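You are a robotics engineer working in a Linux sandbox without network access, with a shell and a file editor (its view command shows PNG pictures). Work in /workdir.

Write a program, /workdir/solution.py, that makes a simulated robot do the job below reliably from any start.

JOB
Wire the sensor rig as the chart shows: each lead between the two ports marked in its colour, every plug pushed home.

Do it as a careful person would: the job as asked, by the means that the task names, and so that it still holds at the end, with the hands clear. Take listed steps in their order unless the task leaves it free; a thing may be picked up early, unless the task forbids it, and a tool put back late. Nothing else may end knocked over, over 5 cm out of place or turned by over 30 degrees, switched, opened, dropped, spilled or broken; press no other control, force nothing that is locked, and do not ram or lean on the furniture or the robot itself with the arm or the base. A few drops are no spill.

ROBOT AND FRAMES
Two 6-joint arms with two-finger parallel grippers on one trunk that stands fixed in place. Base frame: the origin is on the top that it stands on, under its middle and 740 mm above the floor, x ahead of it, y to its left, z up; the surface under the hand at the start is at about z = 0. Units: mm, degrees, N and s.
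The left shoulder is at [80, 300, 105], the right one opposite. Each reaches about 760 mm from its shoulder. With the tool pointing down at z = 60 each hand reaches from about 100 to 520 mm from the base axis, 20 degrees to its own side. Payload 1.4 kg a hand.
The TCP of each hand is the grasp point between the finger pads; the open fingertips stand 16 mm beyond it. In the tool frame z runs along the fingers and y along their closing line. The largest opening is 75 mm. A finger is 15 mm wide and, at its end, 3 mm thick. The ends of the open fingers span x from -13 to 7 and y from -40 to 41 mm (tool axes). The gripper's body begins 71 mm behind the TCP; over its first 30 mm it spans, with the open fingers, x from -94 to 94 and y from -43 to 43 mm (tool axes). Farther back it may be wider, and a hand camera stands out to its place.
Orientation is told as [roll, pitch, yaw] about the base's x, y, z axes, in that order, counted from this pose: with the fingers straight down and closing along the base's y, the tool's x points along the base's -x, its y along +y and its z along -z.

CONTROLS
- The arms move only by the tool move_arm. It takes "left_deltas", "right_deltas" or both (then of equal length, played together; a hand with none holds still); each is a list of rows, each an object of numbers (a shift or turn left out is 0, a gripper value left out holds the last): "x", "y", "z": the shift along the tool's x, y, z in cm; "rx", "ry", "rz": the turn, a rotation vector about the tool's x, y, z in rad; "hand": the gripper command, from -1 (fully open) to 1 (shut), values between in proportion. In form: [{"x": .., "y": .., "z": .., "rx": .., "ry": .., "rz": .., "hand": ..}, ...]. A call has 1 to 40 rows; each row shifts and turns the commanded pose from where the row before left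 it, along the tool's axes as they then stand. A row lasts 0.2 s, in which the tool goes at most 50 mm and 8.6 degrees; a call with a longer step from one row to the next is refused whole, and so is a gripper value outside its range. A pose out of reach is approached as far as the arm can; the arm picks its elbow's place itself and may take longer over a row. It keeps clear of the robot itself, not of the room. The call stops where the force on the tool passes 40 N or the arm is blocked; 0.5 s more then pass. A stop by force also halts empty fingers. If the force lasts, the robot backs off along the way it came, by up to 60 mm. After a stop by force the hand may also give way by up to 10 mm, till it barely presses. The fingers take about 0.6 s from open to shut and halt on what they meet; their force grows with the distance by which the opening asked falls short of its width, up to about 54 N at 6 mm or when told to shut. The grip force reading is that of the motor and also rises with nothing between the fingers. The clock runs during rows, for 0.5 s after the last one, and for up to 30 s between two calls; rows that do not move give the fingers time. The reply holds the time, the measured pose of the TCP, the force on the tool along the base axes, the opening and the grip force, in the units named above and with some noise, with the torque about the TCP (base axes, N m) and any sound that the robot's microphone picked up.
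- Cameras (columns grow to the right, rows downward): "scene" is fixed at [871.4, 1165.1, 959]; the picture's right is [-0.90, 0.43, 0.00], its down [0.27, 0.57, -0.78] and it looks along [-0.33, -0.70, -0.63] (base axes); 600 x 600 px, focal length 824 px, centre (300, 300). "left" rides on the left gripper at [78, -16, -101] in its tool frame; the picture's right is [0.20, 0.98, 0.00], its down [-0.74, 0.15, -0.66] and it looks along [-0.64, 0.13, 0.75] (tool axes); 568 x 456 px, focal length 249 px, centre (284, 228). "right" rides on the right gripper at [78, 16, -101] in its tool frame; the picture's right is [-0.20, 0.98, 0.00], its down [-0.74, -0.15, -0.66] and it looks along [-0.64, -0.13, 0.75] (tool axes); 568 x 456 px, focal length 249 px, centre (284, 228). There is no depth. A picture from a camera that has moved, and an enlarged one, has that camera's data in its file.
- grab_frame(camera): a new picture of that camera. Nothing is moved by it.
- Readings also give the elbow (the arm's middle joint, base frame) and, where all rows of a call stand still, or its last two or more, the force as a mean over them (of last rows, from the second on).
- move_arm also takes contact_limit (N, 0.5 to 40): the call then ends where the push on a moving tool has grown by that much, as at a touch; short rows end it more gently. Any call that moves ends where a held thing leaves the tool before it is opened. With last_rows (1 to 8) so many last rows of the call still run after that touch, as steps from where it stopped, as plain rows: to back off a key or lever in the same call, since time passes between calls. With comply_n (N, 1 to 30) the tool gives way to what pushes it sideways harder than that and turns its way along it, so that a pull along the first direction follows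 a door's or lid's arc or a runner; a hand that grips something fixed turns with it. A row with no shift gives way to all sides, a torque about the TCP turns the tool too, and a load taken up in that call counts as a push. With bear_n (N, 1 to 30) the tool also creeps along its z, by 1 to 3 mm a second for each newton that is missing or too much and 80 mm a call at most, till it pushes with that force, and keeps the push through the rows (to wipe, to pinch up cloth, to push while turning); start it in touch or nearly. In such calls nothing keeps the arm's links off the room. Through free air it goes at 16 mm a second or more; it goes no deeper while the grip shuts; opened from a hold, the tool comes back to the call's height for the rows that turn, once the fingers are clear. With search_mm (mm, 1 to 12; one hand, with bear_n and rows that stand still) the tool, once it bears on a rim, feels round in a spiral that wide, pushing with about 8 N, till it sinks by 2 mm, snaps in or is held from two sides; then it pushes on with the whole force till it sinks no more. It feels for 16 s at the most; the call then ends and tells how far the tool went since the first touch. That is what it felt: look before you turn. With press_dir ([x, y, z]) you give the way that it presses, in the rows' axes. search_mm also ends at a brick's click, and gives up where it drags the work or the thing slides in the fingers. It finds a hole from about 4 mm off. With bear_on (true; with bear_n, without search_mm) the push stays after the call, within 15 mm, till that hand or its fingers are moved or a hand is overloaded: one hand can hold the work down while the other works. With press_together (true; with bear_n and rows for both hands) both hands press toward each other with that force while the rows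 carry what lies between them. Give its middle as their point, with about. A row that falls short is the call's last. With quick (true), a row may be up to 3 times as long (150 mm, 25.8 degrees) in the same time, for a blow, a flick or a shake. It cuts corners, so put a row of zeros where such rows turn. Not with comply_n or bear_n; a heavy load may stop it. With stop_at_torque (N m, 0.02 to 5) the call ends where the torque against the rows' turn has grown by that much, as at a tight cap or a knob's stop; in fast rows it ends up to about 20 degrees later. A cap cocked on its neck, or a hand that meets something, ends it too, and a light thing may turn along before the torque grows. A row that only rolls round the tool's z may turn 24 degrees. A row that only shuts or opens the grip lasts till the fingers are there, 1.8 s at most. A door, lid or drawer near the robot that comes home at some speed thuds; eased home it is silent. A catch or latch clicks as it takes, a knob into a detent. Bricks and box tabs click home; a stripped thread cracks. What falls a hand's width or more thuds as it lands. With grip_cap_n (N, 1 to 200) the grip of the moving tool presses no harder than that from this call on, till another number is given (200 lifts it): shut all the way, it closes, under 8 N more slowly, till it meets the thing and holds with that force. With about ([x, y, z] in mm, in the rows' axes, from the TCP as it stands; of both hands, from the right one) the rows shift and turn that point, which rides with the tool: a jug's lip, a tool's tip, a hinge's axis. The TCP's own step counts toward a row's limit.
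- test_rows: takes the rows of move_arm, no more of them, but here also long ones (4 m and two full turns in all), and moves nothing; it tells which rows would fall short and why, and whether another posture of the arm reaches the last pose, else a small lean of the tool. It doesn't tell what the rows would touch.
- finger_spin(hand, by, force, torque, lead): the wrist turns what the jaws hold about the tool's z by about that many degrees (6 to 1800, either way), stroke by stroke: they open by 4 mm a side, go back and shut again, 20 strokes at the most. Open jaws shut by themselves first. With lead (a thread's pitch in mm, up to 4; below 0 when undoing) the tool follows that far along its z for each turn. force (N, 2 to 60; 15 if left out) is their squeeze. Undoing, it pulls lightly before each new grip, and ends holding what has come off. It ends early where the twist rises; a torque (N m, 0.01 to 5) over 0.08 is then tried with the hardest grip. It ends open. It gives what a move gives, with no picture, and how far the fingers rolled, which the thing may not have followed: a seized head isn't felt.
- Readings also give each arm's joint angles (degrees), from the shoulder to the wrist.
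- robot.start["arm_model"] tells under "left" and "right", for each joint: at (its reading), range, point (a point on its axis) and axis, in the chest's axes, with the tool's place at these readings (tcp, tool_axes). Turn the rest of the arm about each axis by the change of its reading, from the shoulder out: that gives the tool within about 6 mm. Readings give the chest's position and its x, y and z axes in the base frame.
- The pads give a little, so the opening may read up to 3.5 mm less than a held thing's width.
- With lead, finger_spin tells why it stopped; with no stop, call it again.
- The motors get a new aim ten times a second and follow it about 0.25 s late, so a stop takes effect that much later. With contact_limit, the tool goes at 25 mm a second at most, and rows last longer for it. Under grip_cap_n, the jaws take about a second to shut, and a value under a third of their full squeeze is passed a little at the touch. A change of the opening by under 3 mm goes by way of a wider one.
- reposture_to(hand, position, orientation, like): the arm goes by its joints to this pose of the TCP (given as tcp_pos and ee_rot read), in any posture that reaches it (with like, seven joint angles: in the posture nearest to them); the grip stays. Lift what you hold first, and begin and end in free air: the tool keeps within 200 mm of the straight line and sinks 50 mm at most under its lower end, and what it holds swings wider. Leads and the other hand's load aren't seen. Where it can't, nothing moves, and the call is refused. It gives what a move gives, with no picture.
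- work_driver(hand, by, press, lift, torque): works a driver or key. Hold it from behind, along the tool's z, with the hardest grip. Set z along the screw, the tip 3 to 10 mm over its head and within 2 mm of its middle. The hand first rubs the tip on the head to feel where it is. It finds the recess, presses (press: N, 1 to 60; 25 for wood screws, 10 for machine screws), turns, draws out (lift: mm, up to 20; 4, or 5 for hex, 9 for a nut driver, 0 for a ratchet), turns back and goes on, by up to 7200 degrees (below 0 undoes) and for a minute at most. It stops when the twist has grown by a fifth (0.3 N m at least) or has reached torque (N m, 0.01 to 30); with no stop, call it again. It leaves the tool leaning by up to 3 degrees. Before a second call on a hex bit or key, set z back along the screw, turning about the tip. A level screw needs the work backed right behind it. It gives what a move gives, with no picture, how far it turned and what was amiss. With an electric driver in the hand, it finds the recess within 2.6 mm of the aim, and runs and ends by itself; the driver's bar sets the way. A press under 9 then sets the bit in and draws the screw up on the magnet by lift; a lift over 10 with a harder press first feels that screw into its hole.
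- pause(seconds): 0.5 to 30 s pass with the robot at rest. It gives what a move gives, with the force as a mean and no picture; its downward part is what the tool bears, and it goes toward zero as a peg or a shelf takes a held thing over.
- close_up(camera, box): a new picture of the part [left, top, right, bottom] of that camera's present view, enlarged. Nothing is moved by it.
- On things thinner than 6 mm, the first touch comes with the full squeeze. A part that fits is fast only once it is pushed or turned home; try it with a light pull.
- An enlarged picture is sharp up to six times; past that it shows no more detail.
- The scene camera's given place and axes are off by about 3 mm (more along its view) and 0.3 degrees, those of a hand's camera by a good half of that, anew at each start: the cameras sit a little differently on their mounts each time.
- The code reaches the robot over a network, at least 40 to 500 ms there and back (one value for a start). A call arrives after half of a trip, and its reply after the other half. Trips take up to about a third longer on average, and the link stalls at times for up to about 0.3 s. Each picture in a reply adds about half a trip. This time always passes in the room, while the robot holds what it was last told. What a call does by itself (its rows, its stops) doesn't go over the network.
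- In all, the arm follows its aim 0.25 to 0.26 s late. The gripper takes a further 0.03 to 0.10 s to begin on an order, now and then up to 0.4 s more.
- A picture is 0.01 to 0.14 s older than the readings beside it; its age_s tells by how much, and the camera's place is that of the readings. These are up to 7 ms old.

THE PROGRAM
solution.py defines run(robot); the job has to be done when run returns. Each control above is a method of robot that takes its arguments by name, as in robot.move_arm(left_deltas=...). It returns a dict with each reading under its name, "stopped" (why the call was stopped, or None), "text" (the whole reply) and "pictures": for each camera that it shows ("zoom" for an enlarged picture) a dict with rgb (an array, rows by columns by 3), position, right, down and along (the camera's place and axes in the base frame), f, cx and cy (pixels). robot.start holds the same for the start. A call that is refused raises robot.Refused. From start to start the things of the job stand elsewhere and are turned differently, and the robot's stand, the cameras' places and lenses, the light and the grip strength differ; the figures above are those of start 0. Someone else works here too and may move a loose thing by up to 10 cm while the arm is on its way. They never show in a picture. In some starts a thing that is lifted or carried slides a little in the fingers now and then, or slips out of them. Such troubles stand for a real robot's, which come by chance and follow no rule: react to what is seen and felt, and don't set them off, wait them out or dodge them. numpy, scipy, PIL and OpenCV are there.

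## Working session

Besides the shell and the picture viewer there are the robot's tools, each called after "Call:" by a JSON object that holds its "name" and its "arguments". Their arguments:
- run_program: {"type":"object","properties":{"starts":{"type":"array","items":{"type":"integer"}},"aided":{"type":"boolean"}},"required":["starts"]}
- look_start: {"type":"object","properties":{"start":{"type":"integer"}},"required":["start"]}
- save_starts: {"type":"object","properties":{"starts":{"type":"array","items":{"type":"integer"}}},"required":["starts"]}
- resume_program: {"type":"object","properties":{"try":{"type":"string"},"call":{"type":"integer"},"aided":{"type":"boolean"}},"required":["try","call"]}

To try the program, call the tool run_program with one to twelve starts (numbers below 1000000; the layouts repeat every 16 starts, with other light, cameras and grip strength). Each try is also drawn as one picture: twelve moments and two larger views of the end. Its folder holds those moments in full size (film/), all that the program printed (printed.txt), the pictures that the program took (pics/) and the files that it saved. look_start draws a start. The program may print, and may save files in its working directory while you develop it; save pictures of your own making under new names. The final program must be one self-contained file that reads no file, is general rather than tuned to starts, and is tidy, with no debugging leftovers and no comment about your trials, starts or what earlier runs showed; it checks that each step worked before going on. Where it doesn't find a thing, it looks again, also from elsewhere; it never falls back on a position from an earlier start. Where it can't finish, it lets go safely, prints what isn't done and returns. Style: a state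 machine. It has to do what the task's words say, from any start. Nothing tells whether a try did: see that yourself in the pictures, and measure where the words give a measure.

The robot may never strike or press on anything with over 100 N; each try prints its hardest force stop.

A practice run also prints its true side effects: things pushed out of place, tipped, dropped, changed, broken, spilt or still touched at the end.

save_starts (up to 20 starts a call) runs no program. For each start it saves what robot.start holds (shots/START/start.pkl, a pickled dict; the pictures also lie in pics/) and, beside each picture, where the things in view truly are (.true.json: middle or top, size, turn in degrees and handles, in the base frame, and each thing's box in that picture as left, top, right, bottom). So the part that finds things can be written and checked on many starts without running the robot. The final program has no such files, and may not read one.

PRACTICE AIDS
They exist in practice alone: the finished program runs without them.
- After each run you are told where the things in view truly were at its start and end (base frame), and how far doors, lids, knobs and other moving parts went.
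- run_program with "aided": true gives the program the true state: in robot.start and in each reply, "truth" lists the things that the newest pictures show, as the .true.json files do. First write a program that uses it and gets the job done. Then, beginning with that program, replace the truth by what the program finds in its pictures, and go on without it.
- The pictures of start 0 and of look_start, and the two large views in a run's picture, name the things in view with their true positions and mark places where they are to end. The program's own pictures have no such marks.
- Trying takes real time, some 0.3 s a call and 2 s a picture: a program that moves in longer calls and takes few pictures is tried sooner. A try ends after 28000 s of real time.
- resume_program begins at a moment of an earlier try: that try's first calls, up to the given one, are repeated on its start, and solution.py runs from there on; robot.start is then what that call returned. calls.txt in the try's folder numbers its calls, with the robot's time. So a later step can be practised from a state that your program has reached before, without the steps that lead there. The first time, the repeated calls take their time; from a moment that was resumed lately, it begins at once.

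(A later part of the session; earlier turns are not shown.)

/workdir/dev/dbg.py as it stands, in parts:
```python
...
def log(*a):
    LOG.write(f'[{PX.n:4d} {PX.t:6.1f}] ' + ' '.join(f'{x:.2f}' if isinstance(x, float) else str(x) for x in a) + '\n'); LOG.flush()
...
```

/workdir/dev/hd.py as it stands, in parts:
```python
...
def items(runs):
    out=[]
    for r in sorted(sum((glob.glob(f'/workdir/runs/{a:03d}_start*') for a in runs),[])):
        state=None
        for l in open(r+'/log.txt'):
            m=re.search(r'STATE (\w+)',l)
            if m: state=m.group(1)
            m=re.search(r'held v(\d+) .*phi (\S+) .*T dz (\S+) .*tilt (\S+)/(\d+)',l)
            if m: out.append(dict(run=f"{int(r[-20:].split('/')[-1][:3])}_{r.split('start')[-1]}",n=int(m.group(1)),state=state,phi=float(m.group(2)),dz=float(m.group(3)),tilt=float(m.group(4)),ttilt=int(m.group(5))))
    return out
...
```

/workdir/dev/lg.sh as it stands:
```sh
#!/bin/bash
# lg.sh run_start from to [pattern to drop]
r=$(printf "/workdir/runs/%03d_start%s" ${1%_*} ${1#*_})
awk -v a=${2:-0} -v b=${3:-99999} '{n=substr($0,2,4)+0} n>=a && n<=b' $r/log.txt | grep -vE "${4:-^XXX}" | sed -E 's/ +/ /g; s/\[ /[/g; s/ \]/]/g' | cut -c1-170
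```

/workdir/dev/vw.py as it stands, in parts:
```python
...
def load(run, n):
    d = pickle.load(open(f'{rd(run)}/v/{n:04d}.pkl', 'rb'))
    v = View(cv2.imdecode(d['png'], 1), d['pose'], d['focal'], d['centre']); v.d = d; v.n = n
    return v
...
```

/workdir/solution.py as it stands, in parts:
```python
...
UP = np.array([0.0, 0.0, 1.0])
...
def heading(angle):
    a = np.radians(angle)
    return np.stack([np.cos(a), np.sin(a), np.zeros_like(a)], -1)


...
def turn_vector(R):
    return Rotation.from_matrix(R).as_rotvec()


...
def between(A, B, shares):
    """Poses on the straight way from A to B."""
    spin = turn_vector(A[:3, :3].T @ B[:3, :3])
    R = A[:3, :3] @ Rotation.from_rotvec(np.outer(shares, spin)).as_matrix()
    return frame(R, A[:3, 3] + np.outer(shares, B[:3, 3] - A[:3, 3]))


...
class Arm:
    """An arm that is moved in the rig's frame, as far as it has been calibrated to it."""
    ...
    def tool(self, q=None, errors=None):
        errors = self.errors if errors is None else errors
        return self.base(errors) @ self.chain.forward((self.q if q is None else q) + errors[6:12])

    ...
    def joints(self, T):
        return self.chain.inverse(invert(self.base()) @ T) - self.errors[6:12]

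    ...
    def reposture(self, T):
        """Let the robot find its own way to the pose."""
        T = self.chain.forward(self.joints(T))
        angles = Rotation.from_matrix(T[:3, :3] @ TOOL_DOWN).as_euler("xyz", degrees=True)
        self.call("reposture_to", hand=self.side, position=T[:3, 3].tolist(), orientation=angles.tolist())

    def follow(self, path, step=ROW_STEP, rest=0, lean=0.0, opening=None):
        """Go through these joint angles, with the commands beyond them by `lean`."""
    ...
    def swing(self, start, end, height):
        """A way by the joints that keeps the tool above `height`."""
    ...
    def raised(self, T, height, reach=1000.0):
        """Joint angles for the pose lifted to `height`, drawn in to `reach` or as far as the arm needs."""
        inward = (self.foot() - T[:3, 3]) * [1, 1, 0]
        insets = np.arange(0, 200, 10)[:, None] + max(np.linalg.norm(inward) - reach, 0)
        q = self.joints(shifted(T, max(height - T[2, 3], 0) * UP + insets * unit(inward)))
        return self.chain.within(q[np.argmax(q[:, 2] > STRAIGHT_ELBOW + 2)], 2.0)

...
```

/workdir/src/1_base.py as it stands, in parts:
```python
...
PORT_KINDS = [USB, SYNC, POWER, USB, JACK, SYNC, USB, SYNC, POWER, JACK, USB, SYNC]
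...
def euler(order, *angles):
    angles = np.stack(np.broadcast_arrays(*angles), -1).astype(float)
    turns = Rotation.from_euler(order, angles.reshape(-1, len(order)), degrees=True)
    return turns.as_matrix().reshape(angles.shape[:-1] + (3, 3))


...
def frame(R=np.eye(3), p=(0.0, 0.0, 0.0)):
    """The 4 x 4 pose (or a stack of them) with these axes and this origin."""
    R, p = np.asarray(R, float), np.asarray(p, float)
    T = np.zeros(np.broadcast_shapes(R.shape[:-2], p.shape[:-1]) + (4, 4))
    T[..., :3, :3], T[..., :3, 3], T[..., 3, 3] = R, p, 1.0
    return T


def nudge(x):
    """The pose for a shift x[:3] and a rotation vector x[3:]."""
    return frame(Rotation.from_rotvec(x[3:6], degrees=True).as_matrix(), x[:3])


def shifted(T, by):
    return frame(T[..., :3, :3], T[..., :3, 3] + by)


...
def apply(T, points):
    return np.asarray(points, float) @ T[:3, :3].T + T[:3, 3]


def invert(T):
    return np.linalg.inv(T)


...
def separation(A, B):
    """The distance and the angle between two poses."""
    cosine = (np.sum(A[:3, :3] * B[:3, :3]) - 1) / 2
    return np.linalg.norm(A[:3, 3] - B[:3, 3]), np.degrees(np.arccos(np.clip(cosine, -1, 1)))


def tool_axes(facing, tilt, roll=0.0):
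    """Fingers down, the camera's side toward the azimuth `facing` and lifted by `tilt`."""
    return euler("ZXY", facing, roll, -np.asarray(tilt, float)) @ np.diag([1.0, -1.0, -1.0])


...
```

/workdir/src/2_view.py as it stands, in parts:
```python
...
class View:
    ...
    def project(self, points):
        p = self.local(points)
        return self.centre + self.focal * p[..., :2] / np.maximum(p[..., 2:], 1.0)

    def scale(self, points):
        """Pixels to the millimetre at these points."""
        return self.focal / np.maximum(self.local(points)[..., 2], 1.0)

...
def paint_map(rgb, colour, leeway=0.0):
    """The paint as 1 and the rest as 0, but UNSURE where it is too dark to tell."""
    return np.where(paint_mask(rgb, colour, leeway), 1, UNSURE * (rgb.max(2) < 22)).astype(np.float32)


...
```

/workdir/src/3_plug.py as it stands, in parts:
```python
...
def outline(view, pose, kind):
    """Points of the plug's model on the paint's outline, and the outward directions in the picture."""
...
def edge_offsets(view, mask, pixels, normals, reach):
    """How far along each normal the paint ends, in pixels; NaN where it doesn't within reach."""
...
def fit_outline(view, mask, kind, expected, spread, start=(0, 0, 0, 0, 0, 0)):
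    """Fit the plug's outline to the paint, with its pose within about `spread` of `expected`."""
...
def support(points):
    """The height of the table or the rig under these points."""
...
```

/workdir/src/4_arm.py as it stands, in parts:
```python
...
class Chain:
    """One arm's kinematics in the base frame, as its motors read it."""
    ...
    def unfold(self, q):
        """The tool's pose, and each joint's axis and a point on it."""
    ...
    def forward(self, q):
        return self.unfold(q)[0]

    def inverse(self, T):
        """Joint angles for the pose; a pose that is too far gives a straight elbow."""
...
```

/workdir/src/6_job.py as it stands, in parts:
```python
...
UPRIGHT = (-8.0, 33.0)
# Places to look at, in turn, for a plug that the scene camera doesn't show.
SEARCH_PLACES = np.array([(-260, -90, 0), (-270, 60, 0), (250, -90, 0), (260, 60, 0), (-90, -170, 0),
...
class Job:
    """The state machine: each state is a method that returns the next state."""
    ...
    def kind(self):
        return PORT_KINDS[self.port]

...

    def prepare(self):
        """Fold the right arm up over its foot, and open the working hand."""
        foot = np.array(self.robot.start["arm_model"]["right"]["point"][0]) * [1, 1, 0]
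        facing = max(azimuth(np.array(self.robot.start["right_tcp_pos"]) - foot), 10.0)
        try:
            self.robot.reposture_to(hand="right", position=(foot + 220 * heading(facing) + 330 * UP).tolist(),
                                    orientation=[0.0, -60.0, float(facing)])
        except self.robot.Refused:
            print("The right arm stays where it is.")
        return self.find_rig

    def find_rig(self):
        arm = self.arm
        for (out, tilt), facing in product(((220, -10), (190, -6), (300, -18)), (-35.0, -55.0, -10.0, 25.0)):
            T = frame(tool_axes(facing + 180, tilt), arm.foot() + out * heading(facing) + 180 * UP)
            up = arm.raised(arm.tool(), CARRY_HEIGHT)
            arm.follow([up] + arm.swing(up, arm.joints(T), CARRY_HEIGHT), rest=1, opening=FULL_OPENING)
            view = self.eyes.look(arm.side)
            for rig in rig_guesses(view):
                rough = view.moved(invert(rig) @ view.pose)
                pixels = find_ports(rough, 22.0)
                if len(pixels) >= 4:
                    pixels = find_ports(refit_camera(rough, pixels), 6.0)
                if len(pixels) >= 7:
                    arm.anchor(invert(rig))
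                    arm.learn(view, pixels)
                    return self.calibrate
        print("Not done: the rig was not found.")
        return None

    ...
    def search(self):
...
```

View /workdir/v/a.png

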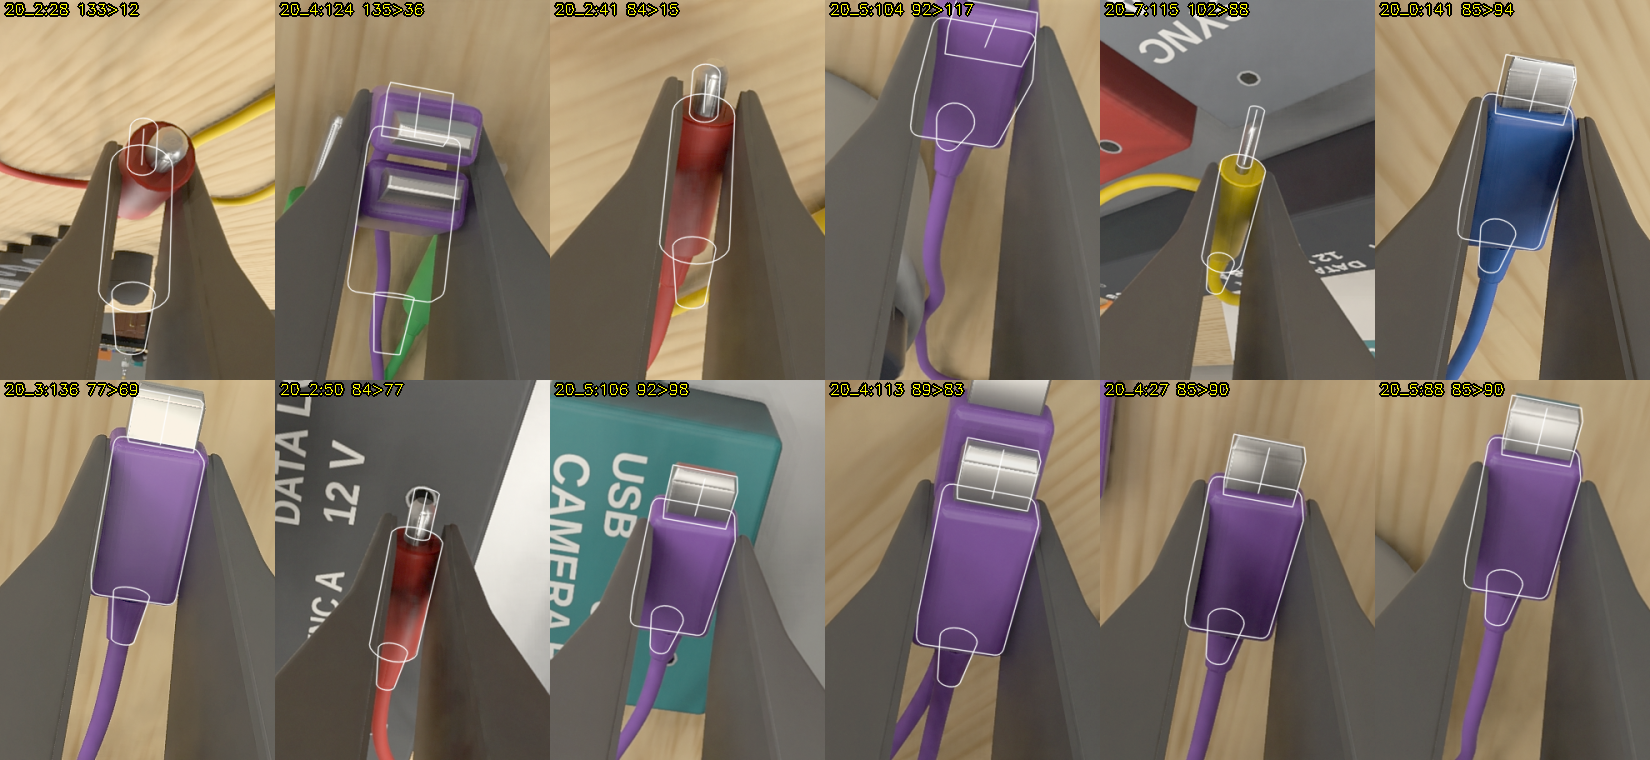

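```bash
cd /workdir/dev && cat > t_s.py <<'EOF'
from hd import *
import vw
rows={}
for r in sorted(glob.glob('/workdir/runs/020_start*')):
    for l in open(r+'/log.txt'):
        m=re.search(r'loose v(\d+) q (\S+) \[\s*(\S+)\s+(\S+)\s+(\S+?)\s*\] az (\S+) el (\S+) roll (\S+) .*tilt \S+/(\d+)',l)
        if not m or float(m.group(2))<0.75 or abs(int(m.group(9))-90)>1 or abs(float(m.group(8)))>10: continue
        v=load(r,int(m.group(1))); kind=PORT_KINDS[v.d['port']]
        p=np.array([float(m.group(3)),float(m.group(4)),kind.thickness/2])
        if support(p)>0: continue
        mask=paint_map(v.rgb,v.d['colour']); pose=frame(euler('Z',float(m.group(6))),p)
        pose=fit_outline(v,mask,kind,pose,np.array([30,30,.01,.01,.01,30])).pose
        pts,nrm=outline(v,pose,kind); px=v.project(apply(pose,pts)); sc=v.scale(p)
        off=edge_offsets(v,mask,px,nrm,max(1.0*sc,2)); ok=np.isfinite(off)&(pts[:,0]>-15.01)&~((pts[:,0]<-14.95))
        lev=(np.sum(px*nrm,1)+off)[ok]
        def f(y):
            q=pts[ok]*[1+y[3]/100,1+y[4]/100,1+y[4]/100]
            return np.sum(v.project(apply(pose@nudge([y[0],y[1],0,0,0,y[2]]),q))*nrm[ok],1)-lev
        y=least_squares(f,np.zeros(5),loss='soft_l1',f_scale=0.5).x
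        rows.setdefault((v.d['colour'],v.d['cam']),[]).append((round(y[3],1),round(y[4],1)))
for k in sorted(rows): print(k,len(rows[k]),np.median(rows[k],0),[tuple(map(float,x)) for x in rows[k][:8]])
EOF
python3 t_s.py
```

```text
('blue', 'left') 2 [-4.1 -2.3] [(-5.6, -3.2), (-2.6, -1.4)]
('blue', 'scene') 2 [-0.05 -3.7 ] [(0.7, -7.3), (-0.8, -0.1)]
('green', 'left') 22 [-0.5  -1.35] [(-0.3, -1.2), (-0.8, -1.0), (-0.8, -1.4), (-0.8, -1.6), (-1.4, -0.4), (-0.8, -1.7), (-0.9, -1.6), (-1.3, -1.2)]
('green', 'scene') 2 [-45.2   0.7] [(-90.1, 1.4), (-0.3, 0.0)]
('orange', 'left') 1 [0.2 1.9] [(0.2, 1.9)]
('orange', 'scene') 1 [-0.8 -1.5] [(-0.8, -1.5)]
('purple', 'left') 4 [-1.85 -1.65] [(-1.9, -2.0), (-1.3, -1.3), (-1.8, -3.0), (-4.1, -1.2)]
('purple', 'scene') 2 [-1.3 -1.4] [(-1.6, -1.5), (-1.0, -1.3)]
('red', 'left') 3 [-0.8 -5.4] [(-0.7, -6.2), (-0.9, -5.4), (-0.8, -5.1)]
('red', 'scene') 3 [ 2.6 -4.4] [(2.6, -4.4), (2.4, -4.5), (339.5, -3.3)]
('yellow', 'left') 5 [-0.9  0.3] [(-0.9, 0.3), (-0.3, 0.7), (0.1, -0.2), (-3.0, 0.7), (-1.2, 0.3)]
('yellow', 'scene') 3 [-2.2 -0.9] [(-2.3, -0.9), (-2.2, -0.2), (1.1, -2.4)]
```

```bash
cd /workdir && dev/lg.sh 20_3 22 60 'ports|learn|spots|grasp' | cut -c1-140; dev/lg.sh 20_3 84 118 'ports|learn|spots|grasp|move' | cut -c1-140;  dev/lg.sh 20_1 24 42 'ports|learn|spots|grasp' | cut -c1-140
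```

```text
[22 36.7] loose v22 q 0.97 [253.1 -114.2 6.3] az -178 el -1 roll 0 (0.2s) T dz -0.9 dxy [-12. 7.] tilt 88.8/90
[23 39.0] move [249.8 -114.3 15.9] az -178 el 4 roll -0 err [0.4 1.3 1.3] 0.4deg o 30.30 
[24 39.8] move [249.8 -114.3 15.9] az -178 el 4 roll -0 err [0.3 0.8 0.5] 0.4deg o 30.30 
[25 40.8] grip 0.00 60.00 -> 12.90
[26 42.0] move [249.8 -114.3 60.9] az -178 el 4 roll -0 err [-1.2 0.8 -2.3] 0.2deg o 12.80 tip [206.6 -115. 47.7]
[27 42.0] held v27 q 1.00 phi 84.3 c [-5.2 0.5 10.6] tip [39.6 0.5 15.1] o 12.80 (0.6s) T dz -3.0 dxy [-12. 8.] tilt 88.3/90
[27 42.0] STATE turn green 9
[27 42.0] turning ((155, -80, 180), '[180. -80.5 52.2] az 180 el -36 roll 0') (0.1s)
[28 45.2] move [187.9 -80.5 52.3] az 180 el -36 roll -0 err [-1.2 -0.1 0.6] 0.5deg o 12.80 tip [163.5 -80.2 17.4]
[29 46.6] grip 0.00 1.00 -> 13.70
[30 49.6] move [172. -80.5 67.3] az 180 el 3 roll -0 err [1.5 -0.5 -1.3] 0.6deg LEAN o 13.70 tip [133.3 -80.6 52.6]
[31 50.6] move [184. -80.5 67.3] az 180 el 3 roll -0 err [0.8 -0. -0.9] 0.6deg o 13.70 tip [144.7 -80. 53.]
[32 51.9] grip 0.00 60.00 -> 12.70
[33 53.0] move [207. -80.5 87.3] az 180 el 3 roll -0 err [-0.3 -0. 0.2] 0.3deg o 12.70 tip [191.6 -80. 36.7]
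[34 53.0] held v34 q 1.00 phi 18.7 c [3.6 0.2 -0.] tip [18. 0.2 42.6] o 12.70 (0.6s) T dz -1.8 dxy [-13. 8.] tilt 21.5/23
[34 53.0] STATE insert green 9
[35 56.4] move [27.3 -48.4 92.2] az -165 el -19 roll -0 err [-0.8 -0.1 1.8] 0.3deg o 12.70 tip [22.9 -49.2 47.9]
[36 56.4] held v36 q 1.00 phi 18.9 c [3.5 0.3 0.2] tip [18. 0.3 42.8] o 12.70 (0.5s) T dz -4.6 dxy [-12. 6.] tilt 0.7/2
[36 56.4] port [([0.4, -0.4], 0.79)]
[37 57.9] move [27.6 -48.9 86.4] az -165 el -19 roll -0 err [-0.7 -0.8 1.1] 0.1deg o 12.70 tip [23.6 -50.3 41.2]
[38 58.6] move [27.6 -48.9 86.4] az -165 el -19 roll -0 err [-0.7 0.3 0.1] 0.2deg o 12.70 tip [23.6 -49.3 40.2]
[39 60.0] move [27.6 -48.9 77.4] az -165 el -19 roll -0 err [-0.3 -0.1 1.3] 0.3deg o 12.70 tip [23.9 -49.8 32.4]
[40 61.4] move [27.6 -48.9 74.8] az -165 el -19 roll -0 err [-1. -0.6 -3.7] 0.6deg LEAN o 12.70 tip [23.3 -50.5 24.8]
[41 63.0] move [27.6 -48.9 67.2] az -165 el -19 roll -0 err [-1.7 -0.5 -4.] 0.6deg LEAN o 12.70 tip [22.6 -50.5 16.9]
[42 64.6] heard snap
[42 64.6] move [27.6 -48.9 59.3] az -165 el -19 roll -0 err [-0.8 -0.5 -6.3] 0.6deg LEAN o 12.70 tip [23.4 -50.4 6.7]
[43 65.5] move [27.6 -48.9 53.] az -165 el -19 roll -0 err [-0.2 -0. 0.8] 0.2deg o 12.70 tip [24.1 -49.6 7.5]
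[43 65.5] STATE release green 9
[44 66.5] grip 26.70 None -> 26.70
[45 67.7] move [27.5 -48.9 123.1] az -165 el -19 roll -0 err [0. -0.6 -3.1] 0.5deg o 26.80 tip [24.3 -50.6 73.7]
[45 67.7] STATE choose green 9
[46 67.7] STATE search green 4
[48 67.7] loose v48 q 0.56 [209.1 -187.4 7.] az -61 el 0 roll -0 (0.6s) T dz 0.0 dxy [-14. -1.] tilt 90.1/90
[48 67.7] STATE pick green 4
[49 73.8] SHORT left hand out of reach, approached as far as the arm can row 19 (row 19: the arm would meet the robot's body; short by 18.0 
[49 73.8] STATE back_off green 4
[50 75.2] move [209.2 -185. 109.5] az -61 el 4 roll -1 err [0.3 -0.4 -1.2] 0.5deg o 29.50 
[51 75.9] move [209.3 -185.4 120.2] az -61 el 4 roll -0 err [0.8 -0.2 -1.4] 0.0deg o 29.50 
[52 76.7] grip 30.00 60.00 -> 29.50
[52 76.7] STATE search green 4
[53 79.5] move [199.3 -206.9 142.] az -115 el -10 roll 0 err [2.1 -0. 0.3] 0.3deg o 29.50 
[55 79.5] loose v55 q 0.96 [213.6 -180.4 6.3] az -61 el 0 roll 0 (0.1s) T dz -0.6 dxy [-10. 6.] tilt 90.3/90
[55 79.5] STATE pick green 4
[56 83.4] move [214.9 -183. 51.] az -61 el 5 roll 0 err [2.7 0.9 3.6] 0.3deg o 29.50 
[57 83.4] loose v57 q 0.95 [216.2 -182.5 6.1] az -61 el -0 roll -0 (0.1s) T dz -0.9 dxy [-7. 4.] tilt 90.0/90
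[58 84.6] SHORT left hand out of reach, approached as far as the arm can row 1 (row 1: the arm would meet the robot's body; short by 18.0 mm
[58 84.6] STATE back_off green 4
[59 85.4] SHORT left hand out of reach, approached as far as the arm can row 1 (row 1: the arm would meet the robot's body; short by 12.0 mm
[84 117.8] loose v84 q 0.94 [215.4 -182.8 6.1] az -61 el -0 roll -0 (0.1s) T dz -1.0 dxy [-8. 4.] tilt 89.8/90
[87 121.7] grip 0.00 60.00 -> 12.90
[89 122.8] held v89 q 1.00 phi 73.5 c [-4. 0.4 11.5] tip [39.1 0.4 24.2] o 12.90 (0.5s) T dz -2.9 dxy [-9. 4.] tilt 78.8/76
[89 122.8] STATE turn green 4
[89 122.8] turning ((155, -80, 180), '[181.9 -80.4 55.] az 180 el -26 roll 0') (0.1s)
[91 128.2] grip 0.00 1.00 -> 13.40
[96 134.9] grip 0.00 60.00 -> 12.80
[98 135.9] held v98 q 1.00 phi 31.8 c [-3.2 0.3 9.9] tip [20.5 0.3 48.2] o 12.80 (0.6s) T dz -2.2 dxy [-12. 7.] tilt 34.6/37
[98 135.9] STATE insert green 4
[100 139.5] held v100 q 1.00 phi 32.3 c [-3.3 0.3 10.1] tip [20.7 0.3 48.2] o 12.80 (0.6s) T dz -4.3 dxy [-11. 7.] tilt 0.8/3
[100 139.5] port [([1.2, 1.0], 0.86)]
[109 151.4] heard snap
[110 152.8] STATE release green 4
[111 153.7] grip 26.80 None -> 26.50
[112 154.9] STATE choose green 4
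[113 154.9] STATE search purple 0
[115 154.9] loose v115 q 0.95 [223.7 3.9 5.] az 163 el 0 roll 1 (0.2s) T dz -0.0 dxy [-8. -12.] tilt 90.3/90
[115 154.9] STATE pick purple 10
[117 159.2] loose v117 q 0.93 [220.2 23.6 4.3] az 163 el -0 roll -3 (0.2s) T dz -0.7 dxy [-11. 8.] tilt 89.7/90
[24 36.0] loose v24 q 0.96 [-279.7 24.7 5.5] az 13 el -0 roll 0 (0.2s) T dz -0.5 dxy [-17. 2.] tilt 89.8/90
[25 36.0] loose v25 q 0.94 [-270.2 -14.1 5.5] az 13 el 0 roll -0 (0.1s) T dz -0.5 dxy [-16. 2.] tilt 90.0/90
[25 36.0] STATE pick yellow 7
[26 41.5] move [-258.7 -19.6 50.2] az 14 el -5 roll -10 err [-2. -3.7 0.7] 0.2deg o 27.70 
[27 41.5] loose v27 q 0.80 [-270.4 -9.3 5.6] az 13 el 1 roll 0 (0.2s) T dz -0.4 dxy [-16. 7.] tilt 90.8/90
[28 44.0] move [-260.8 -7.8 15.8] az 26 el -2 roll -10 err [-1.3 -1. 2.] 0.2deg o 27.70 
[29 44.9] move [-260.8 -7.8 15.8] az 26 el -2 roll -10 err [-1. -0.6 0.7] 0.3deg o 27.70 
[30 46.0] grip 0.00 60.00 -> 9.20
[31 47.2] move [-258.3 -13.1 60.3] az 26 el -2 roll -10 err [3.6 -1.1 -17.7] 2.5deg o 9.20 tip [-236.2 -4. 33.5]
[32 47.2] held v32 q 1.00 phi 93.2 c [-7.8 0.1 13.] tip [21.1 0.1 11.4] o 9.20 (0.8s) T dz -13.1 dxy [-12. 3.] tilt 91.9/91
[32 47.2] STATE turn yellow 7
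[32 47.2] turning ((-155, -66, 0), '[-165.8 -65.9 41.6] az 0 el -40 roll 0') (0.1s)
[33 50.9] move [-173.9 -65.9 41.5] az -0 el -40 roll 0 err [-24.4 15.6 26.9] 8.8deg o 9.20 tip [-192.1 -48. 45.3]
[34 51.8] move [-173.9 -65.9 41.5] az -0 el -40 roll 0 err [-2.9 -2.8 -0.1] 3.4deg o 9.20 tip [-169.1 -68.2 18.7]
[35 52.6] move [-173.9 -65.9 41.5] az -0 el -40 roll 0 err [8.4 -3.8 -4.9] 0.7deg o 9.20 tip [-156.9 -69.8 14.2]
[36 54.4] grip 0.00 1.00 -> 10.50
[37 57.9] move [-164.4 -65.9 54.9] az 0 el 3 roll 0 err [1.5 -0. -5.1] 2.2deg LEAN o 11.00 tip [-141.5 -65.9 38.8]
[38 59.1] move [-176.4 -65.9 54.9] az 0 el 3 roll 0 err [7.7 -0.1 -5.3] 0.9deg o 11.00 tip [-147.1 -66.1 39.1]
[39 60.5] grip 0.00 60.00 -> 10.00
[40 61.8] move [-226.7 -49.9 70.6] az 0 el -4 roll -4 err [9.4 1.8 -4.2] 0.2deg o 10.00 tip [-215.8 -45.9 31.4]
[41 61.8] held v41 q 1.00 phi 37.9 c [-6.4 -0.1 7.] tip [11.5 -0.1 29.9] o 10.00 (0.6s) T dz -1.9 dxy [-17. 5.] tilt 34.4/38
[41 61.8] STATE turn yellow 7
[41 61.8] turning ((-155, -80, 0), '[-170. -80.1 52.6] az 0 el 3 roll 0') (0.1s)
[42 64.4] move [-178. -80.1 52.5] az 0 el 3 roll 0 err [2.7 -1.4 -4.] 1.0deg o 10.00 tip [-161.9 -81.7 19.4]
```

```bash
cd /workdir/dev && cat > t_m.py <<'EOF'
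from vw import *
rows=[]
for r in sorted(glob.glob(f'/workdir/runs/{sys.argv[1]}_start*')):
    S=pickle.load(open(r+'/start.pkl','rb')); C=Chain(S['arm_model']['left'],np.array(S['chest position']))
    for n,path,trim,lean,q,ok,rest in pickle.load(open(r+'/moves.pkl','rb')):
        if np.any(lean): continue
        d=separation(C.forward(q),shifted(C.forward(path[-1]),trim))[0]
        rows.append((path[-1][2],path[:,2].min(),d,r[-1],n,(q-path[-1]).round(1)))
R=np.array([r[:3] for r in rows])
for a,b in [(0,20),(20,28),(28,33),(33,37),(37,42),(42,50),(50,60),(60,80),(80,180)]:
    m=(R[:,0]>=a)&(R[:,0]<b); k=(R[:,1]>=a)&(R[:,1]<b)
    print(a,b,m.sum(),np.percentile(R[m,2],[50,90,100]) if m.any() else '', ' by min',k.sum(),np.percentile(R[k,2],[50,90,100]) if k.any() else '')
for r in sorted(rows,key=lambda r:-r[2])[:14]: print(np.round(r[:3],1),r[3:])
foot=np.array([158,-305,0.])
S=pickle.load(open('/workdir/runs/020_start1/start.pkl','rb')); C=Chain(S['arm_model']['left'],np.array(S['chest position'])); B=load('20_1',41).d['base']
for p in [(-165,-80,55),(-200,-80,75),(-115,45,85),(-115,45,130)]:
    print(p,[(t,round(C.inverse(invert(B)@frame(tool_axes(0,t),p))[2])) for t in (-30,-20,-10,-5,0,5,10)])
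EOF
python3 t_m.py 020
```

```text
0 20 0   by min 0 
20 28 1 [15.91 15.91 15.91]  by min 1 [15.91 15.91 15.91]
28 33 3 [3.27 3.46 3.51]  by min 4 [3.39 3.51 3.51]
33 37 2 [3.82 4.05 4.1 ]  by min 5 [3.54 3.95 4.1 ]
37 42 14 [3.25 4.57 6.71]  by min 29 [ 3.07  4.94 39.14]
42 50 17 [3.64 5.07 5.68]  by min 19 [3.41 5.02 5.68]
50 60 24 [1.98 3.52 5.7 ]  by min 26 [1.86 4.54 5.7 ]
60 80 116 [1.82 3.42 5.56]  by min 132 [1.74 3.38 5.56]
80 180 453 [ 2.19  3.93 43.78]  by min 414 [ 2.28  3.92 43.78]
[127.8 127.8  43.8] ('4', 115, array([-0.3, -3.9, -1.3, -3.2, -1.6, -0.9]))
[127.8 127.8  43.3] ('4', 116, array([-0.6, -3.9, -1.1, -3.4, -2. , -1. ]))
[113.1  38.9  39.1] ('1', 33, array([-0.4, -1.4, -0.7, -6.6,  0.8,  0.2]))
[127.8  92.5  35.2] ('4', 114, array([-0.1, -2.1, -3.4, -1.3, -1.1, -0.4]))
[26.6 26.6 15.9] ('1', 31, array([ 0.1,  1.8,  0.6,  0.1, -0.1,  0.1]))
[113.1 113.1  12. ] ('1', 34, array([-0. , -1.5,  3.4, -4.8,  1.5,  0.4]))
[127.2 127.2  10.8] ('3', 139, array([ 0.1, -0.9, -0.4,  0.5,  0.1,  0.1]))
[123.4 122.5  10.7] ('4', 126, array([-0.4, -0.6, -0.6,  2.6,  0.8, -0.4]))
[133.6 133.6  10.5] ('3', 88, array([-0.4,  1. ,  2.1, -2.8, -0.2, -0.3]))
[127.2 127.2   8.4] ('3', 138, array([ 0.1, -0.8, -0.5,  0.7,  0.1,  0.1]))
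[92.5 92.5  7.6] ('4', 82, array([ 0.1, -0.5,  0. , -0.1,  0.3,  0.1]))
[37.6 37.6  6.7] ('1', 70, array([-0.3, -1.3,  0.7, -0.5, -0.1, -0.1]))
[128.3 128.3   6.5] ('5', 98, array([-0.1, -0.2, -0.4,  0.7, -0. ,  0.2]))
[123.4 123.4   5.9] ('1', 115, array([-0.3, -0.5, -0.1,  0.4, -0.3, -0.1]))
(-165, -80, 55) [(-30, 105), (-20, 95), (-10, 83), (-5, 77), (0, 71), (5, 63), (10, 56)]
(-200, -80, 75) [(-30, 95), (-20, 82), (-10, 68), (-5, 60), (0, 51), (5, 38), (10, 14)]
(-115, 45, 85) [(-30, 79), (-20, 68), (-10, 56), (-5, 48), (0, 38), (5, 20), (10, 14)]
(-115, 45, 130) [(-30, 68), (-20, 55), (-10, 38), (-5, 20), (0, 14), (5, 14), (10, 14)]
```

```bash
cd /workdir && dev/lg.sh 20_5 17 72 'ports|learn|move|grip' | cut -c1-130 | head -40; echo; dev/lg.sh 20_8 17 60 'ports|learn|move|grip' | cut -c1-130 | head -32; grep -h SHORT runs/020_*/log.txt | sed -E 's/.*\(row [0-9]+: //; s/;.*//' | sort | uniq -c
```

```text
[18 31.7] chart {'purple': [0, 10], 'yellow': [1, 7], 'red': [2, 8], 'blue': [3, 6], 'green': [4, 9], 'orange': [5, 11]} [-31.4 25
[18 31.7] STATE choose None None
[18 31.7] STATE search orange 5
[19 31.7] spots v19 [[263, 188], [261, 147]]
[20 31.7] loose v20 q 0.95 [261. 189.7 5.5] az -172 el -1 roll -0 (0.1s) T none
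[20 31.7] grasp ('[251.2 187.5 15.5] az 175 el -4 roll 10', 27.0, 37, True) (0.1s)
[20 31.7] STATE pick orange 5
[20 31.7] grasp ('[251.2 187.5 15.5] az 175 el -4 roll 10', 27.0, 37, True) (0.1s)
[21 40.0] SHORT left hand out of reach, approached as far as the arm can row 25 (row 25: the arm would meet the other arm; short b
[21 40.0] STATE back_off orange 5
[22 40.9] SHORT left hand out of reach, approached as far as the arm can row 1 (row 1: the arm would meet the other arm; short by 
[24 43.8] STATE search orange 5
[25 45.8] SHORT left hand out of reach, approached as far as the arm can row 6 (row 6: the arm would meet the other arm; short by 
[25 45.8] STATE back_off orange 5
[26 46.7] SHORT left hand out of reach, approached as far as the arm can row 1 (row 1: the arm would meet the other arm; short by 
[28 49.1] STATE search orange 5
[29 51.3] SHORT left hand out of reach, approached as far as the arm can row 6 (row 6: the arm would meet the other arm; short by 
[29 51.3] STATE back_off orange 5
[30 52.2] SHORT left hand out of reach, approached as far as the arm can row 1 (row 1: the arm would meet the other arm; short by 
[32 54.6] STATE search orange 5
[33 56.5] SHORT left hand out of reach, approached as far as the arm can row 6 (row 6: the arm would meet the other arm; short by 
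[33 56.5] STATE back_off orange 5
[34 57.5] SHORT left hand out of reach, approached as far as the arm can row 1 (row 1: the arm would meet the other arm; short by 
[36 59.9] STATE search orange 5
[37 61.8] SHORT left hand out of reach, approached as far as the arm can row 6 (row 6: the arm would meet the other arm; short by 
[37 61.8] STATE back_off orange 5
[38 63.0] SHORT left hand out of reach, approached as far as the arm can row 2 (row 2: the arm would meet the other arm; short by 
[40 65.4] STATE search orange 5
[41 67.4] SHORT left hand out of reach, approached as far as the arm can row 6 (row 6: the arm would meet the other arm; short by 
[41 67.4] STATE back_off orange 5
[42 68.3] SHORT left hand out of reach, approached as far as the arm can row 1 (row 1: the arm would meet the other arm; short by 
[44 70.7] STATE search orange 5
[45 72.6] SHORT left hand out of reach, approached as far as the arm can row 6 (row 6: the arm would meet the other arm; short by 
[45 72.6] STATE back_off orange 5
[46 73.5] SHORT left hand out of reach, approached as far as the arm can row 1 (row 1: the arm would meet the other arm; short by 
[48 75.9] STATE search orange 5
[49 78.0] SHORT left hand out of reach, approached as far as the arm can row 6 (row 6: the arm would meet the other arm; short by 
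[49 78.0] STATE back_off orange 5
[50 78.9] SHORT left hand out of reach, approached as far as the arm can row 1 (row 1: the arm would meet the other arm; short by 
[52 81.3] STATE search orange 5

[18 31.8] chart {'purple': [0, 10], 'yellow': [1, 7], 'red': [2, 8], 'blue': [3, 6], 'green': [4, 9], 'orange': [5, 11]} [-31.7 26
[18 31.8] STATE choose None None
[18 31.8] STATE search green 4
[19 31.8] spots v19 [[168, -184], [181, -223]]
[20 31.8] loose v20 q 0.96 [168.3 -183.7 7.] az -174 el -0 roll -0 (0.1s) T dz 0.0 dxy [6. -7.] tilt 89.9/90
[20 31.8] grasp ('[164.3 -184.1 15.5] az -174 el -0 roll 0', 30.0, 2, True) (0.1s)
[20 31.8] STATE pick green 9
[20 31.8] grasp ('[164.3 -184.1 15.5] az -174 el -0 roll 0', 30.0, 2, True) (0.1s)
[22 40.3] loose v22 q 0.97 [165.9 -183.1 6.1] az -174 el -1 roll -0 (0.2s) T dz -1.1 dxy [4. -6.] tilt 89.2/90
[22 40.3] grasp ('[161.8 -183.5 14.5] az -174 el -1 roll 0', 30.0, 2, True) (0.1s)
[23 42.1] SHORT left hand out of reach, approached as far as the arm can row 2 (row 2: the arm would meet the robot's body; short 
[23 42.1] STATE back_off green 9
[26 45.4] STATE search green 9
[28 47.8] spots v28 [[169, -182], [166, -222]]
[29 47.8] loose v29 q 0.96 [167.7 -182.6 6.2] az -174 el -1 roll -0 (0.2s) T dz -0.9 dxy [6. -6.] tilt 89.3/90
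[29 47.8] grasp ('[164.7 -181.7 15.7] az 162 el 4 roll 0', 30.0, 22, True) (0.1s)
[29 47.8] STATE pick green 9
[29 47.8] grasp ('[164.7 -181.7 15.7] az 162 el 4 roll 0', 30.0, 22, True) (0.1s)
[30 52.0] SHORT left hand out of reach, approached as far as the arm can row 12 (row 12: the arm would meet the robot's body; shor
[30 52.0] STATE back_off green 9
[33 55.1] STATE search green 9
[35 58.1] spots v35 [[164, -182], [168, -222]]
[36 58.1] loose v36 q 0.96 [167.8 -182.7 6.3] az -174 el -1 roll -0 (0.2s) T dz -0.9 dxy [6. -6.] tilt 88.9/90
[36 58.1] grasp ('[164.7 -181.8 15.9] az 162 el 4 roll 0', 30.0, 22, True) (0.1s)
[36 58.1] STATE pick green 9
[36 58.1] grasp ('[164.7 -181.8 15.9] az 162 el 4 roll 0', 30.0, 22, True) (0.1s)
[38 62.6] loose v38 q 0.95 [165.4 -181.7 6.1] az -174 el -0 roll -0 (0.2s) T dz -1.0 dxy [3. -5.] tilt 89.6/90
[38 62.6] grasp ('[162.5 -180.7 15.6] az 162 el 5 roll 0', 30.0, 22, True) (0.1s)
[39 64.1] SHORT left hand out of reach, approached as far as the arm can row 1 (row 1: the arm would meet the robot's body; short 
[39 64.1] STATE back_off green 9
[42 67.2] STATE search green 9
[44 70.2] spots v44 [[165, -182], [168, -221]]
     24 the arm would meet the other arm
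     20 the arm would meet the robot's body
```

```bash
cd /workdir && cat > dev/probe.py <<'EOF'

import pickle, json, re
def run(robot):
    A = Arm(robot, 'left', []); B = Arm(robot, 'right', [])
    T = B.chain.forward([0, -25, 60, -34, 90, 0]); B.reposture(T); print(B.q.round())
    foot = A.foot()
    A.follow([A.raised(A.tool(), 150)] + A.swing(A.raised(A.tool(), 150), A.joints(frame(tool_axes(135, -10), foot + 300 * heading(-45.) + 150 * UP)), 150), rest=1)
    def rows_of(poses):
        rows, last = [], A.aim
        for P in poses:
            c = invert(last) @ P; rows.append(dict(zip(("x", "y", "z", "rx", "ry", "rz"), np.r_[c[:3, 3] / 10, turn_vector(c[:3, :3])].tolist()))); last = P
        return rows
    out = []; n = 0
    for az, slew, tilt, z in list(product((-95.,), (-110, -80, -50, -25, 0, 25, 50, 80, 110), (-30, -10, 5, 25), (15,))) + list(product((-95.,), (-80, -25, 25, 80), (-10, 15), (60, 130))) + list(product((-120., -60., -20., 30.), (-50, 0, 50), (5,), (15,))):
        R = tool_axes(az + 180 + slew, tilt)
        first = frame(R, foot + 250 * heading(az) + z * UP); mid = frame(tool_axes(az + 180, -10), foot + 240 * heading(az) + 130 * UP)
        poses = list(A.chain.forward(A.goal + np.linspace(0, 1, 4)[1:, None] * (A.joints(mid) - A.goal))) + list(between(mid, first, [.33, .66, 1]))
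        rs = list(range(240, 50, -6)); poses += [frame(R, foot + r * heading(az) + z * UP) for r in rs]
        rep = robot.test_rows(left_deltas=rows_of(poses))
        if n < 2: print({k: v for k, v in rep.items() if k != 'pictures'})
        n += 1; out.append((az, slew, tilt, z, rs, np.array(poses), rep['text']))
    pickle.dump(out, open('probe.pkl', 'wb')); pickle.dump(dict(robot.start), open('start.pkl', 'wb'))
EOF
cat src/[1-5]*.py dev/probe.py > solution.py
```

```text
(no output)
```

Call:
{"name": "run_program", "arguments": {"starts": [5]}}

```text
start 5: the program crashed; ended at 0 s after 1 calls; force stops 0; side effects: none; picture: runs/021_start5/film.png
truly, at the start (base frame, mm): blue lead middle [518.0, 460.0, 3.0]; blue plug middle [416.0, 402.0, 5.0], turned -51.0 degrees; blue plug middle [442.0, 371.0, 5.0], turned -51.0 degrees; yellow lead middle [579.0, 368.0, 3.0]; yellow plug middle [473.0, 312.0, 6.0], turned -53.0 degrees; yellow plug middle [497.0, 280.0, 6.0], turned -53.0 degrees; red lead middle [634.0, 315.0, 3.0]; red plug middle [531.0, 257.0, 6.0], turned -51.0 degrees; green lead middle [-22.0, -8.0, 3.0]; green plug middle [33.0, 108.0, 7.0], turned -34.0 degrees; green plug middle [66.0, 85.0, 7.0], turned -34.0 degrees; purple lead middle [85.0, -138.0, 3.0]; purple plug middle [181.0, -70.0, 5.0], turned -64.0 degrees; purple plug middle [198.0, -106.0, 5.0], turned -64.0 degrees; orange lead middle [165.0, -280.0, 3.0]; orange plug middle [220.0, -173.0, 6.0], turned -37.0 degrees
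truly, at the end (base frame, mm): blue lead middle [518.0, 460.0, 3.0]; blue plug middle [416.0, 402.0, 5.0], turned -51.0 degrees; blue plug middle [442.0, 371.0, 5.0], turned -51.0 degrees; yellow lead middle [579.0, 368.0, 3.0]; yellow plug middle [473.0, 312.0, 6.0], turned -53.0 degrees; yellow plug middle [497.0, 280.0, 6.0], turned -53.0 degrees; red lead middle [634.0, 315.0, 3.0]; red plug middle [531.0, 257.0, 6.0], turned -51.0 degrees; green lead middle [-22.0, -8.0, 3.0]; green plug middle [33.0, 108.0, 7.0], turned -34.0 degrees; green plug middle [66.0, 85.0, 7.0], turned -34.0 degrees; purple lead middle [85.0, -138.0, 3.0]; purple plug middle [181.0, -70.0, 5.0], turned -64.0 degrees; purple plug middle [198.0, -106.0, 5.0], turned -64.0 degrees; orange lead middle [165.0, -280.0, 3.0]; orange plug middle [220.0, -173.0, 6.0], turned -37.0 degrees
Traceback (most recent call last):
  File "solution.py", line 788, in call
    reply = getattr(self.robot, control)(**arguments)
Refused: it found no way there; nothing moved

The above exception was the direct cause of the following exception:

Traceback (most recent call last):
  File "solution.py", line 1114, in run
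    T = B.chain.forward([0, -25, 60, -34, 90, 0]); B.reposture(T); print(B.q.round())
                                                   ~~~~~~~~~~~^^^
  File "solution.py", line 807, in reposture
    self.call("reposture_to", hand=self.side, position=T[:3, 3].tolist(), orientation=angles.tolist())
    ~~~~~~~~~^^^^^^^^^^^^^^^^^^^^^^^^^^^^^^^^^^^^^^^^^^^^^^^^^^^^^^^^^^^^^^^^^^^^^^^^^^^^^^^^^^^^^^^^^
  File "solution.py", line 790, in call
    raise Blocked from refusal
<run_path>.Blocked
```

```bash
cd /workdir/dev && python3 - <<'EOF'
from vw import *
for s in (0,5):
    S=pickle.load(open(f'/workdir/shots/{s}/start.pkl','rb')); C=Chain(S['arm_model']['right'],np.array(S['chest position']))
    q0=np.delete(S['right_joint angles'],2)
    way=np.array([q0,[10,-35,110,80,90,0],[10,-65,110,10,90,0],[10,-35,65,-30,90,0]])
    for a,b in zip(way,way[1:]):
        for t in np.linspace(0,1,5)[1:]:
            q=a+t*(b-a); T,ax,pts=C.unfold(q); print(q.round(),'tcp',(T[:3,3]-[60,-300,0]).round(),'elbow',(pts[2]-[60,-300,0]).round())
    print()
EOF
```

```text
[12. 11. 82. 82. 90.  9.] tcp [288.  66. 171.] elbow [ 67.  14. 365.]
[11. -5. 91. 81. 90.  6.] tcp [242.  52. 198.] elbow [ -1.  -0. 368.]
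[ 10. -20. 101.  81.  90.   3.] tcp [194.  38. 210.] elbow [-68. -12. 354.]
[ 10. -35. 110.  80.  90.   0.] tcp [149.  26. 206.] elbow [-129.  -23.  321.]
[ 10. -42. 110.  62.  90.   0.] tcp [198.  35. 261.] elbow [-156.  -27.  300.]
[ 10. -50. 110.  45.  90.   0.] tcp [217.  38. 345.] elbow [-180.  -31.  275.]
[ 10. -58. 110.  28.  90.   0.] tcp [196.  35. 442.] elbow [-200.  -35.  247.]
[ 10. -65. 110.  10.  90.   0.] tcp [132.  23. 534.] elbow [-216.  -38.  217.]
[ 10. -58.  99.   0.  90.   0.] tcp [104.  18. 622.] elbow [-200.  -35.  247.]
[ 10. -50.  88. -10.  90.   0.] tcp [ 68.  12. 699.] elbow [-180.  -31.  275.]
[ 10. -42.  76. -20.  90.   0.] tcp [ 27.   5. 760.] elbow [-156.  -27.  300.]
[ 10. -35.  65. -30.  90.   0.] tcp [-17.  -3. 804.] elbow [-129.  -23.  321.]

[  3.  -5. 102.  78.  90.   0.] tcp [226.  12. 154.] elbow [ -3.  -0. 368.]
[  5. -15. 105.  78.  90.   0.] tcp [202.  19. 177.] elbow [-48.  -4. 360.]
[  8. -25. 107.  79.  90.   0.] tcp [176.  24. 195.] elbow [-91. -12. 344.]
[ 10. -35. 110.  80.  90.   0.] tcp [149.  26. 206.] elbow [-129.  -23.  321.]
[ 10. -42. 110.  62.  90.   0.] tcp [198.  35. 261.] elbow [-156.  -28.  300.]
[ 10. -50. 110.  45.  90.   0.] tcp [217.  38. 345.] elbow [-179.  -32.  275.]
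[ 10. -58. 110.  28.  90.   0.] tcp [197.  34. 442.] elbow [-200.  -35.  247.]
[ 10. -65. 110.  10.  90.   0.] tcp [132.  23. 534.] elbow [-216.  -38.  217.]
[ 10. -58.  99.   0.  90.   0.] tcp [104.  18. 622.] elbow [-200.  -35.  247.]
[ 10. -50.  88. -10.  90.   0.] tcp [ 68.  12. 699.] elbow [-179.  -32.  275.]
[ 10. -42.  76. -20.  90.   0.] tcp [ 27.   5. 760.] elbow [-156.  -28.  300.]
[ 10. -35.  65. -30.  90.   0.] tcp [-16.  -3. 804.] elbow [-129.  -23.  321.]
```

```bash
cd /workdir && python3 - <<'EOF'
def sub(path, a, b, count=1):
    s=open(path).read(); assert a in s, (path, a[:60]); open(path,'w').write(s.replace(a,b,count))
J='src/6_job.py'
s=open(J).read()
i,j=s.index('    def prepare(self)'),s.index('    def find_rig(')
s=s[:i]+'''    def prepare(self):
        """Stretch the right arm straight up, out of the way."""
        spare = Arm(self.robot, "right", self.sounds)
        stops = np.vstack([spare.q, PARKING])
        try:
            spare.follow([q for start, end in zip(stops, stops[1:]) for q in np.linspace(start, end, 14)])
        except Blocked:
            print("The right arm could not be parked.")
        return self.find_rig

'''+s[j:]
s=s.replace("# Places to look at,","# The joint angles through which the right arm is put away.\nPARKING = [(10, -28, 110, 80, 90, 0), (10, -35, 85, 15, 90, 0), (10, -18, 45, -10, 90, 0)]\n# Places to look at,")
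open(J,'w').write(s)
sub('dev/probe.py',"    T = B.chain.forward([0, -25, 60, -34, 90, 0]); B.reposture(T); print(B.q.round())\n","    Job(robot).prepare()\n")
EOF
(cat src/[1-6]*.py dev/probe.py) > solution.py
```

```text
(no output)
```

Call:
{"name": "run_program", "arguments": {"starts": [5]}}

```text
start 5: the program ran to its end; ended at 20 s after 66 calls; force stops 1, the hardest at 68 N; side effects: none; picture: runs/022_start5/film.png
truly, at the start (base frame, mm): blue lead middle [518.0, 460.0, 3.0]; blue plug middle [416.0, 402.0, 5.0], turned -51.0 degrees; blue plug middle [442.0, 371.0, 5.0], turned -51.0 degrees; yellow lead middle [579.0, 368.0, 3.0]; yellow plug middle [473.0, 312.0, 6.0], turned -53.0 degrees; yellow plug middle [497.0, 280.0, 6.0], turned -53.0 degrees; red lead middle [634.0, 315.0, 3.0]; red plug middle [531.0, 257.0, 6.0], turned -51.0 degrees; green lead middle [-22.0, -8.0, 3.0]; green plug middle [33.0, 108.0, 7.0], turned -34.0 degrees; green plug middle [66.0, 85.0, 7.0], turned -34.0 degrees; purple lead middle [85.0, -138.0, 3.0]; purple plug middle [181.0, -70.0, 5.0], turned -64.0 degrees; purple plug middle [198.0, -106.0, 5.0], turned -64.0 degrees; orange lead middle [165.0, -280.0, 3.0]; orange plug middle [220.0, -173.0, 6.0], turned -37.0 degrees
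truly, at the end (base frame, mm): blue lead middle [518.0, 460.0, 3.0]; blue plug middle [416.0, 402.0, 5.0], turned -51.0 degrees; blue plug middle [442.0, 371.0, 5.0], turned -51.0 degrees; yellow lead middle [579.0, 368.0, 3.0]; yellow plug middle [473.0, 312.0, 6.0], turned -53.0 degrees; yellow plug middle [497.0, 280.0, 6.0], turned -53.0 degrees; red lead middle [634.0, 315.0, 3.0]; red plug middle [531.0, 257.0, 6.0], turned -51.0 degrees; red plug middle [556.0, 226.0, 6.0], turned -51.0 degrees; green lead middle [-22.0, -8.0, 3.0]; green plug middle [66.0, 85.0, 7.0], turned -34.0 degrees; purple lead middle [85.0, -138.0, 3.0]; purple plug middle [181.0, -70.0, 5.0], turned -64.0 degrees; purple plug middle [198.0, -106.0, 5.0], turned -64.0 degrees; orange lead middle [165.0, -280.0, 3.0]; orange plug middle [220.0, -173.0, 6.0], turned -37.0 degrees
The right arm could not be parked.
{'stopped': None, 'text': "left hand would fall short: row 3, 4, 5, 6, 7, 8, 9, 10, 11, 12, 13, 14, 15, 16, 17, 18, 19, 20, 21, 22, 23, 24, 25, 26, 27, 28, 29, 30, 31, 32, 33, 34, 35, 36, 37, 38 (row 3: the arm would meet the robot's body; short by 11.0 mm and 2.0 degrees; no clear posture reaches the last pose from here)", 'left hand would fall short': "row 3, 4, 5, 6, 7, 8, 9, 10, 11, 12, 13, 14, 15, 16, 17, 18, 19, 20, 21, 22, 23, 24, 25, 26, 27, 28, 29, 30, 31, 32, 33, 34, 35, 36, 37, 38 (row 3: the arm would meet the robot's body; short by 11.0 mm and 2.0 degrees; no clear posture reaches the last pose from here)"}
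{'stopped': None, 'text': "left hand would fall short: row 3, 4, 5, 6, 7, 8, 9, 10, 11, 12, 13, 14, 15, 16, 17, 18, 19, 20, 21, 22, 23, 24, 25, 26, 27, 28, 29, 30, 31, 32, 33, 34, 35, 36, 37, 38 (row 3: the arm would meet the robot's body; short by 11.0 mm and 2.0 degrees; no clear posture reaches the last pose from here)", 'left hand would fall short': "row 3, 4, 5, 6, 7, 8, 9, 10, 11, 12, 13, 14, 15, 16, 17, 18, 19, 20, 21, 22, 23, 24, 25, 26, 27, 28, 29, 30, 31, 32, 33, 34, 35, 36, 37, 38 (row 3: the arm would meet the robot's body; short by 11.0 mm and 2.0 degrees; no clear posture reaches the last pose from here)"}
```

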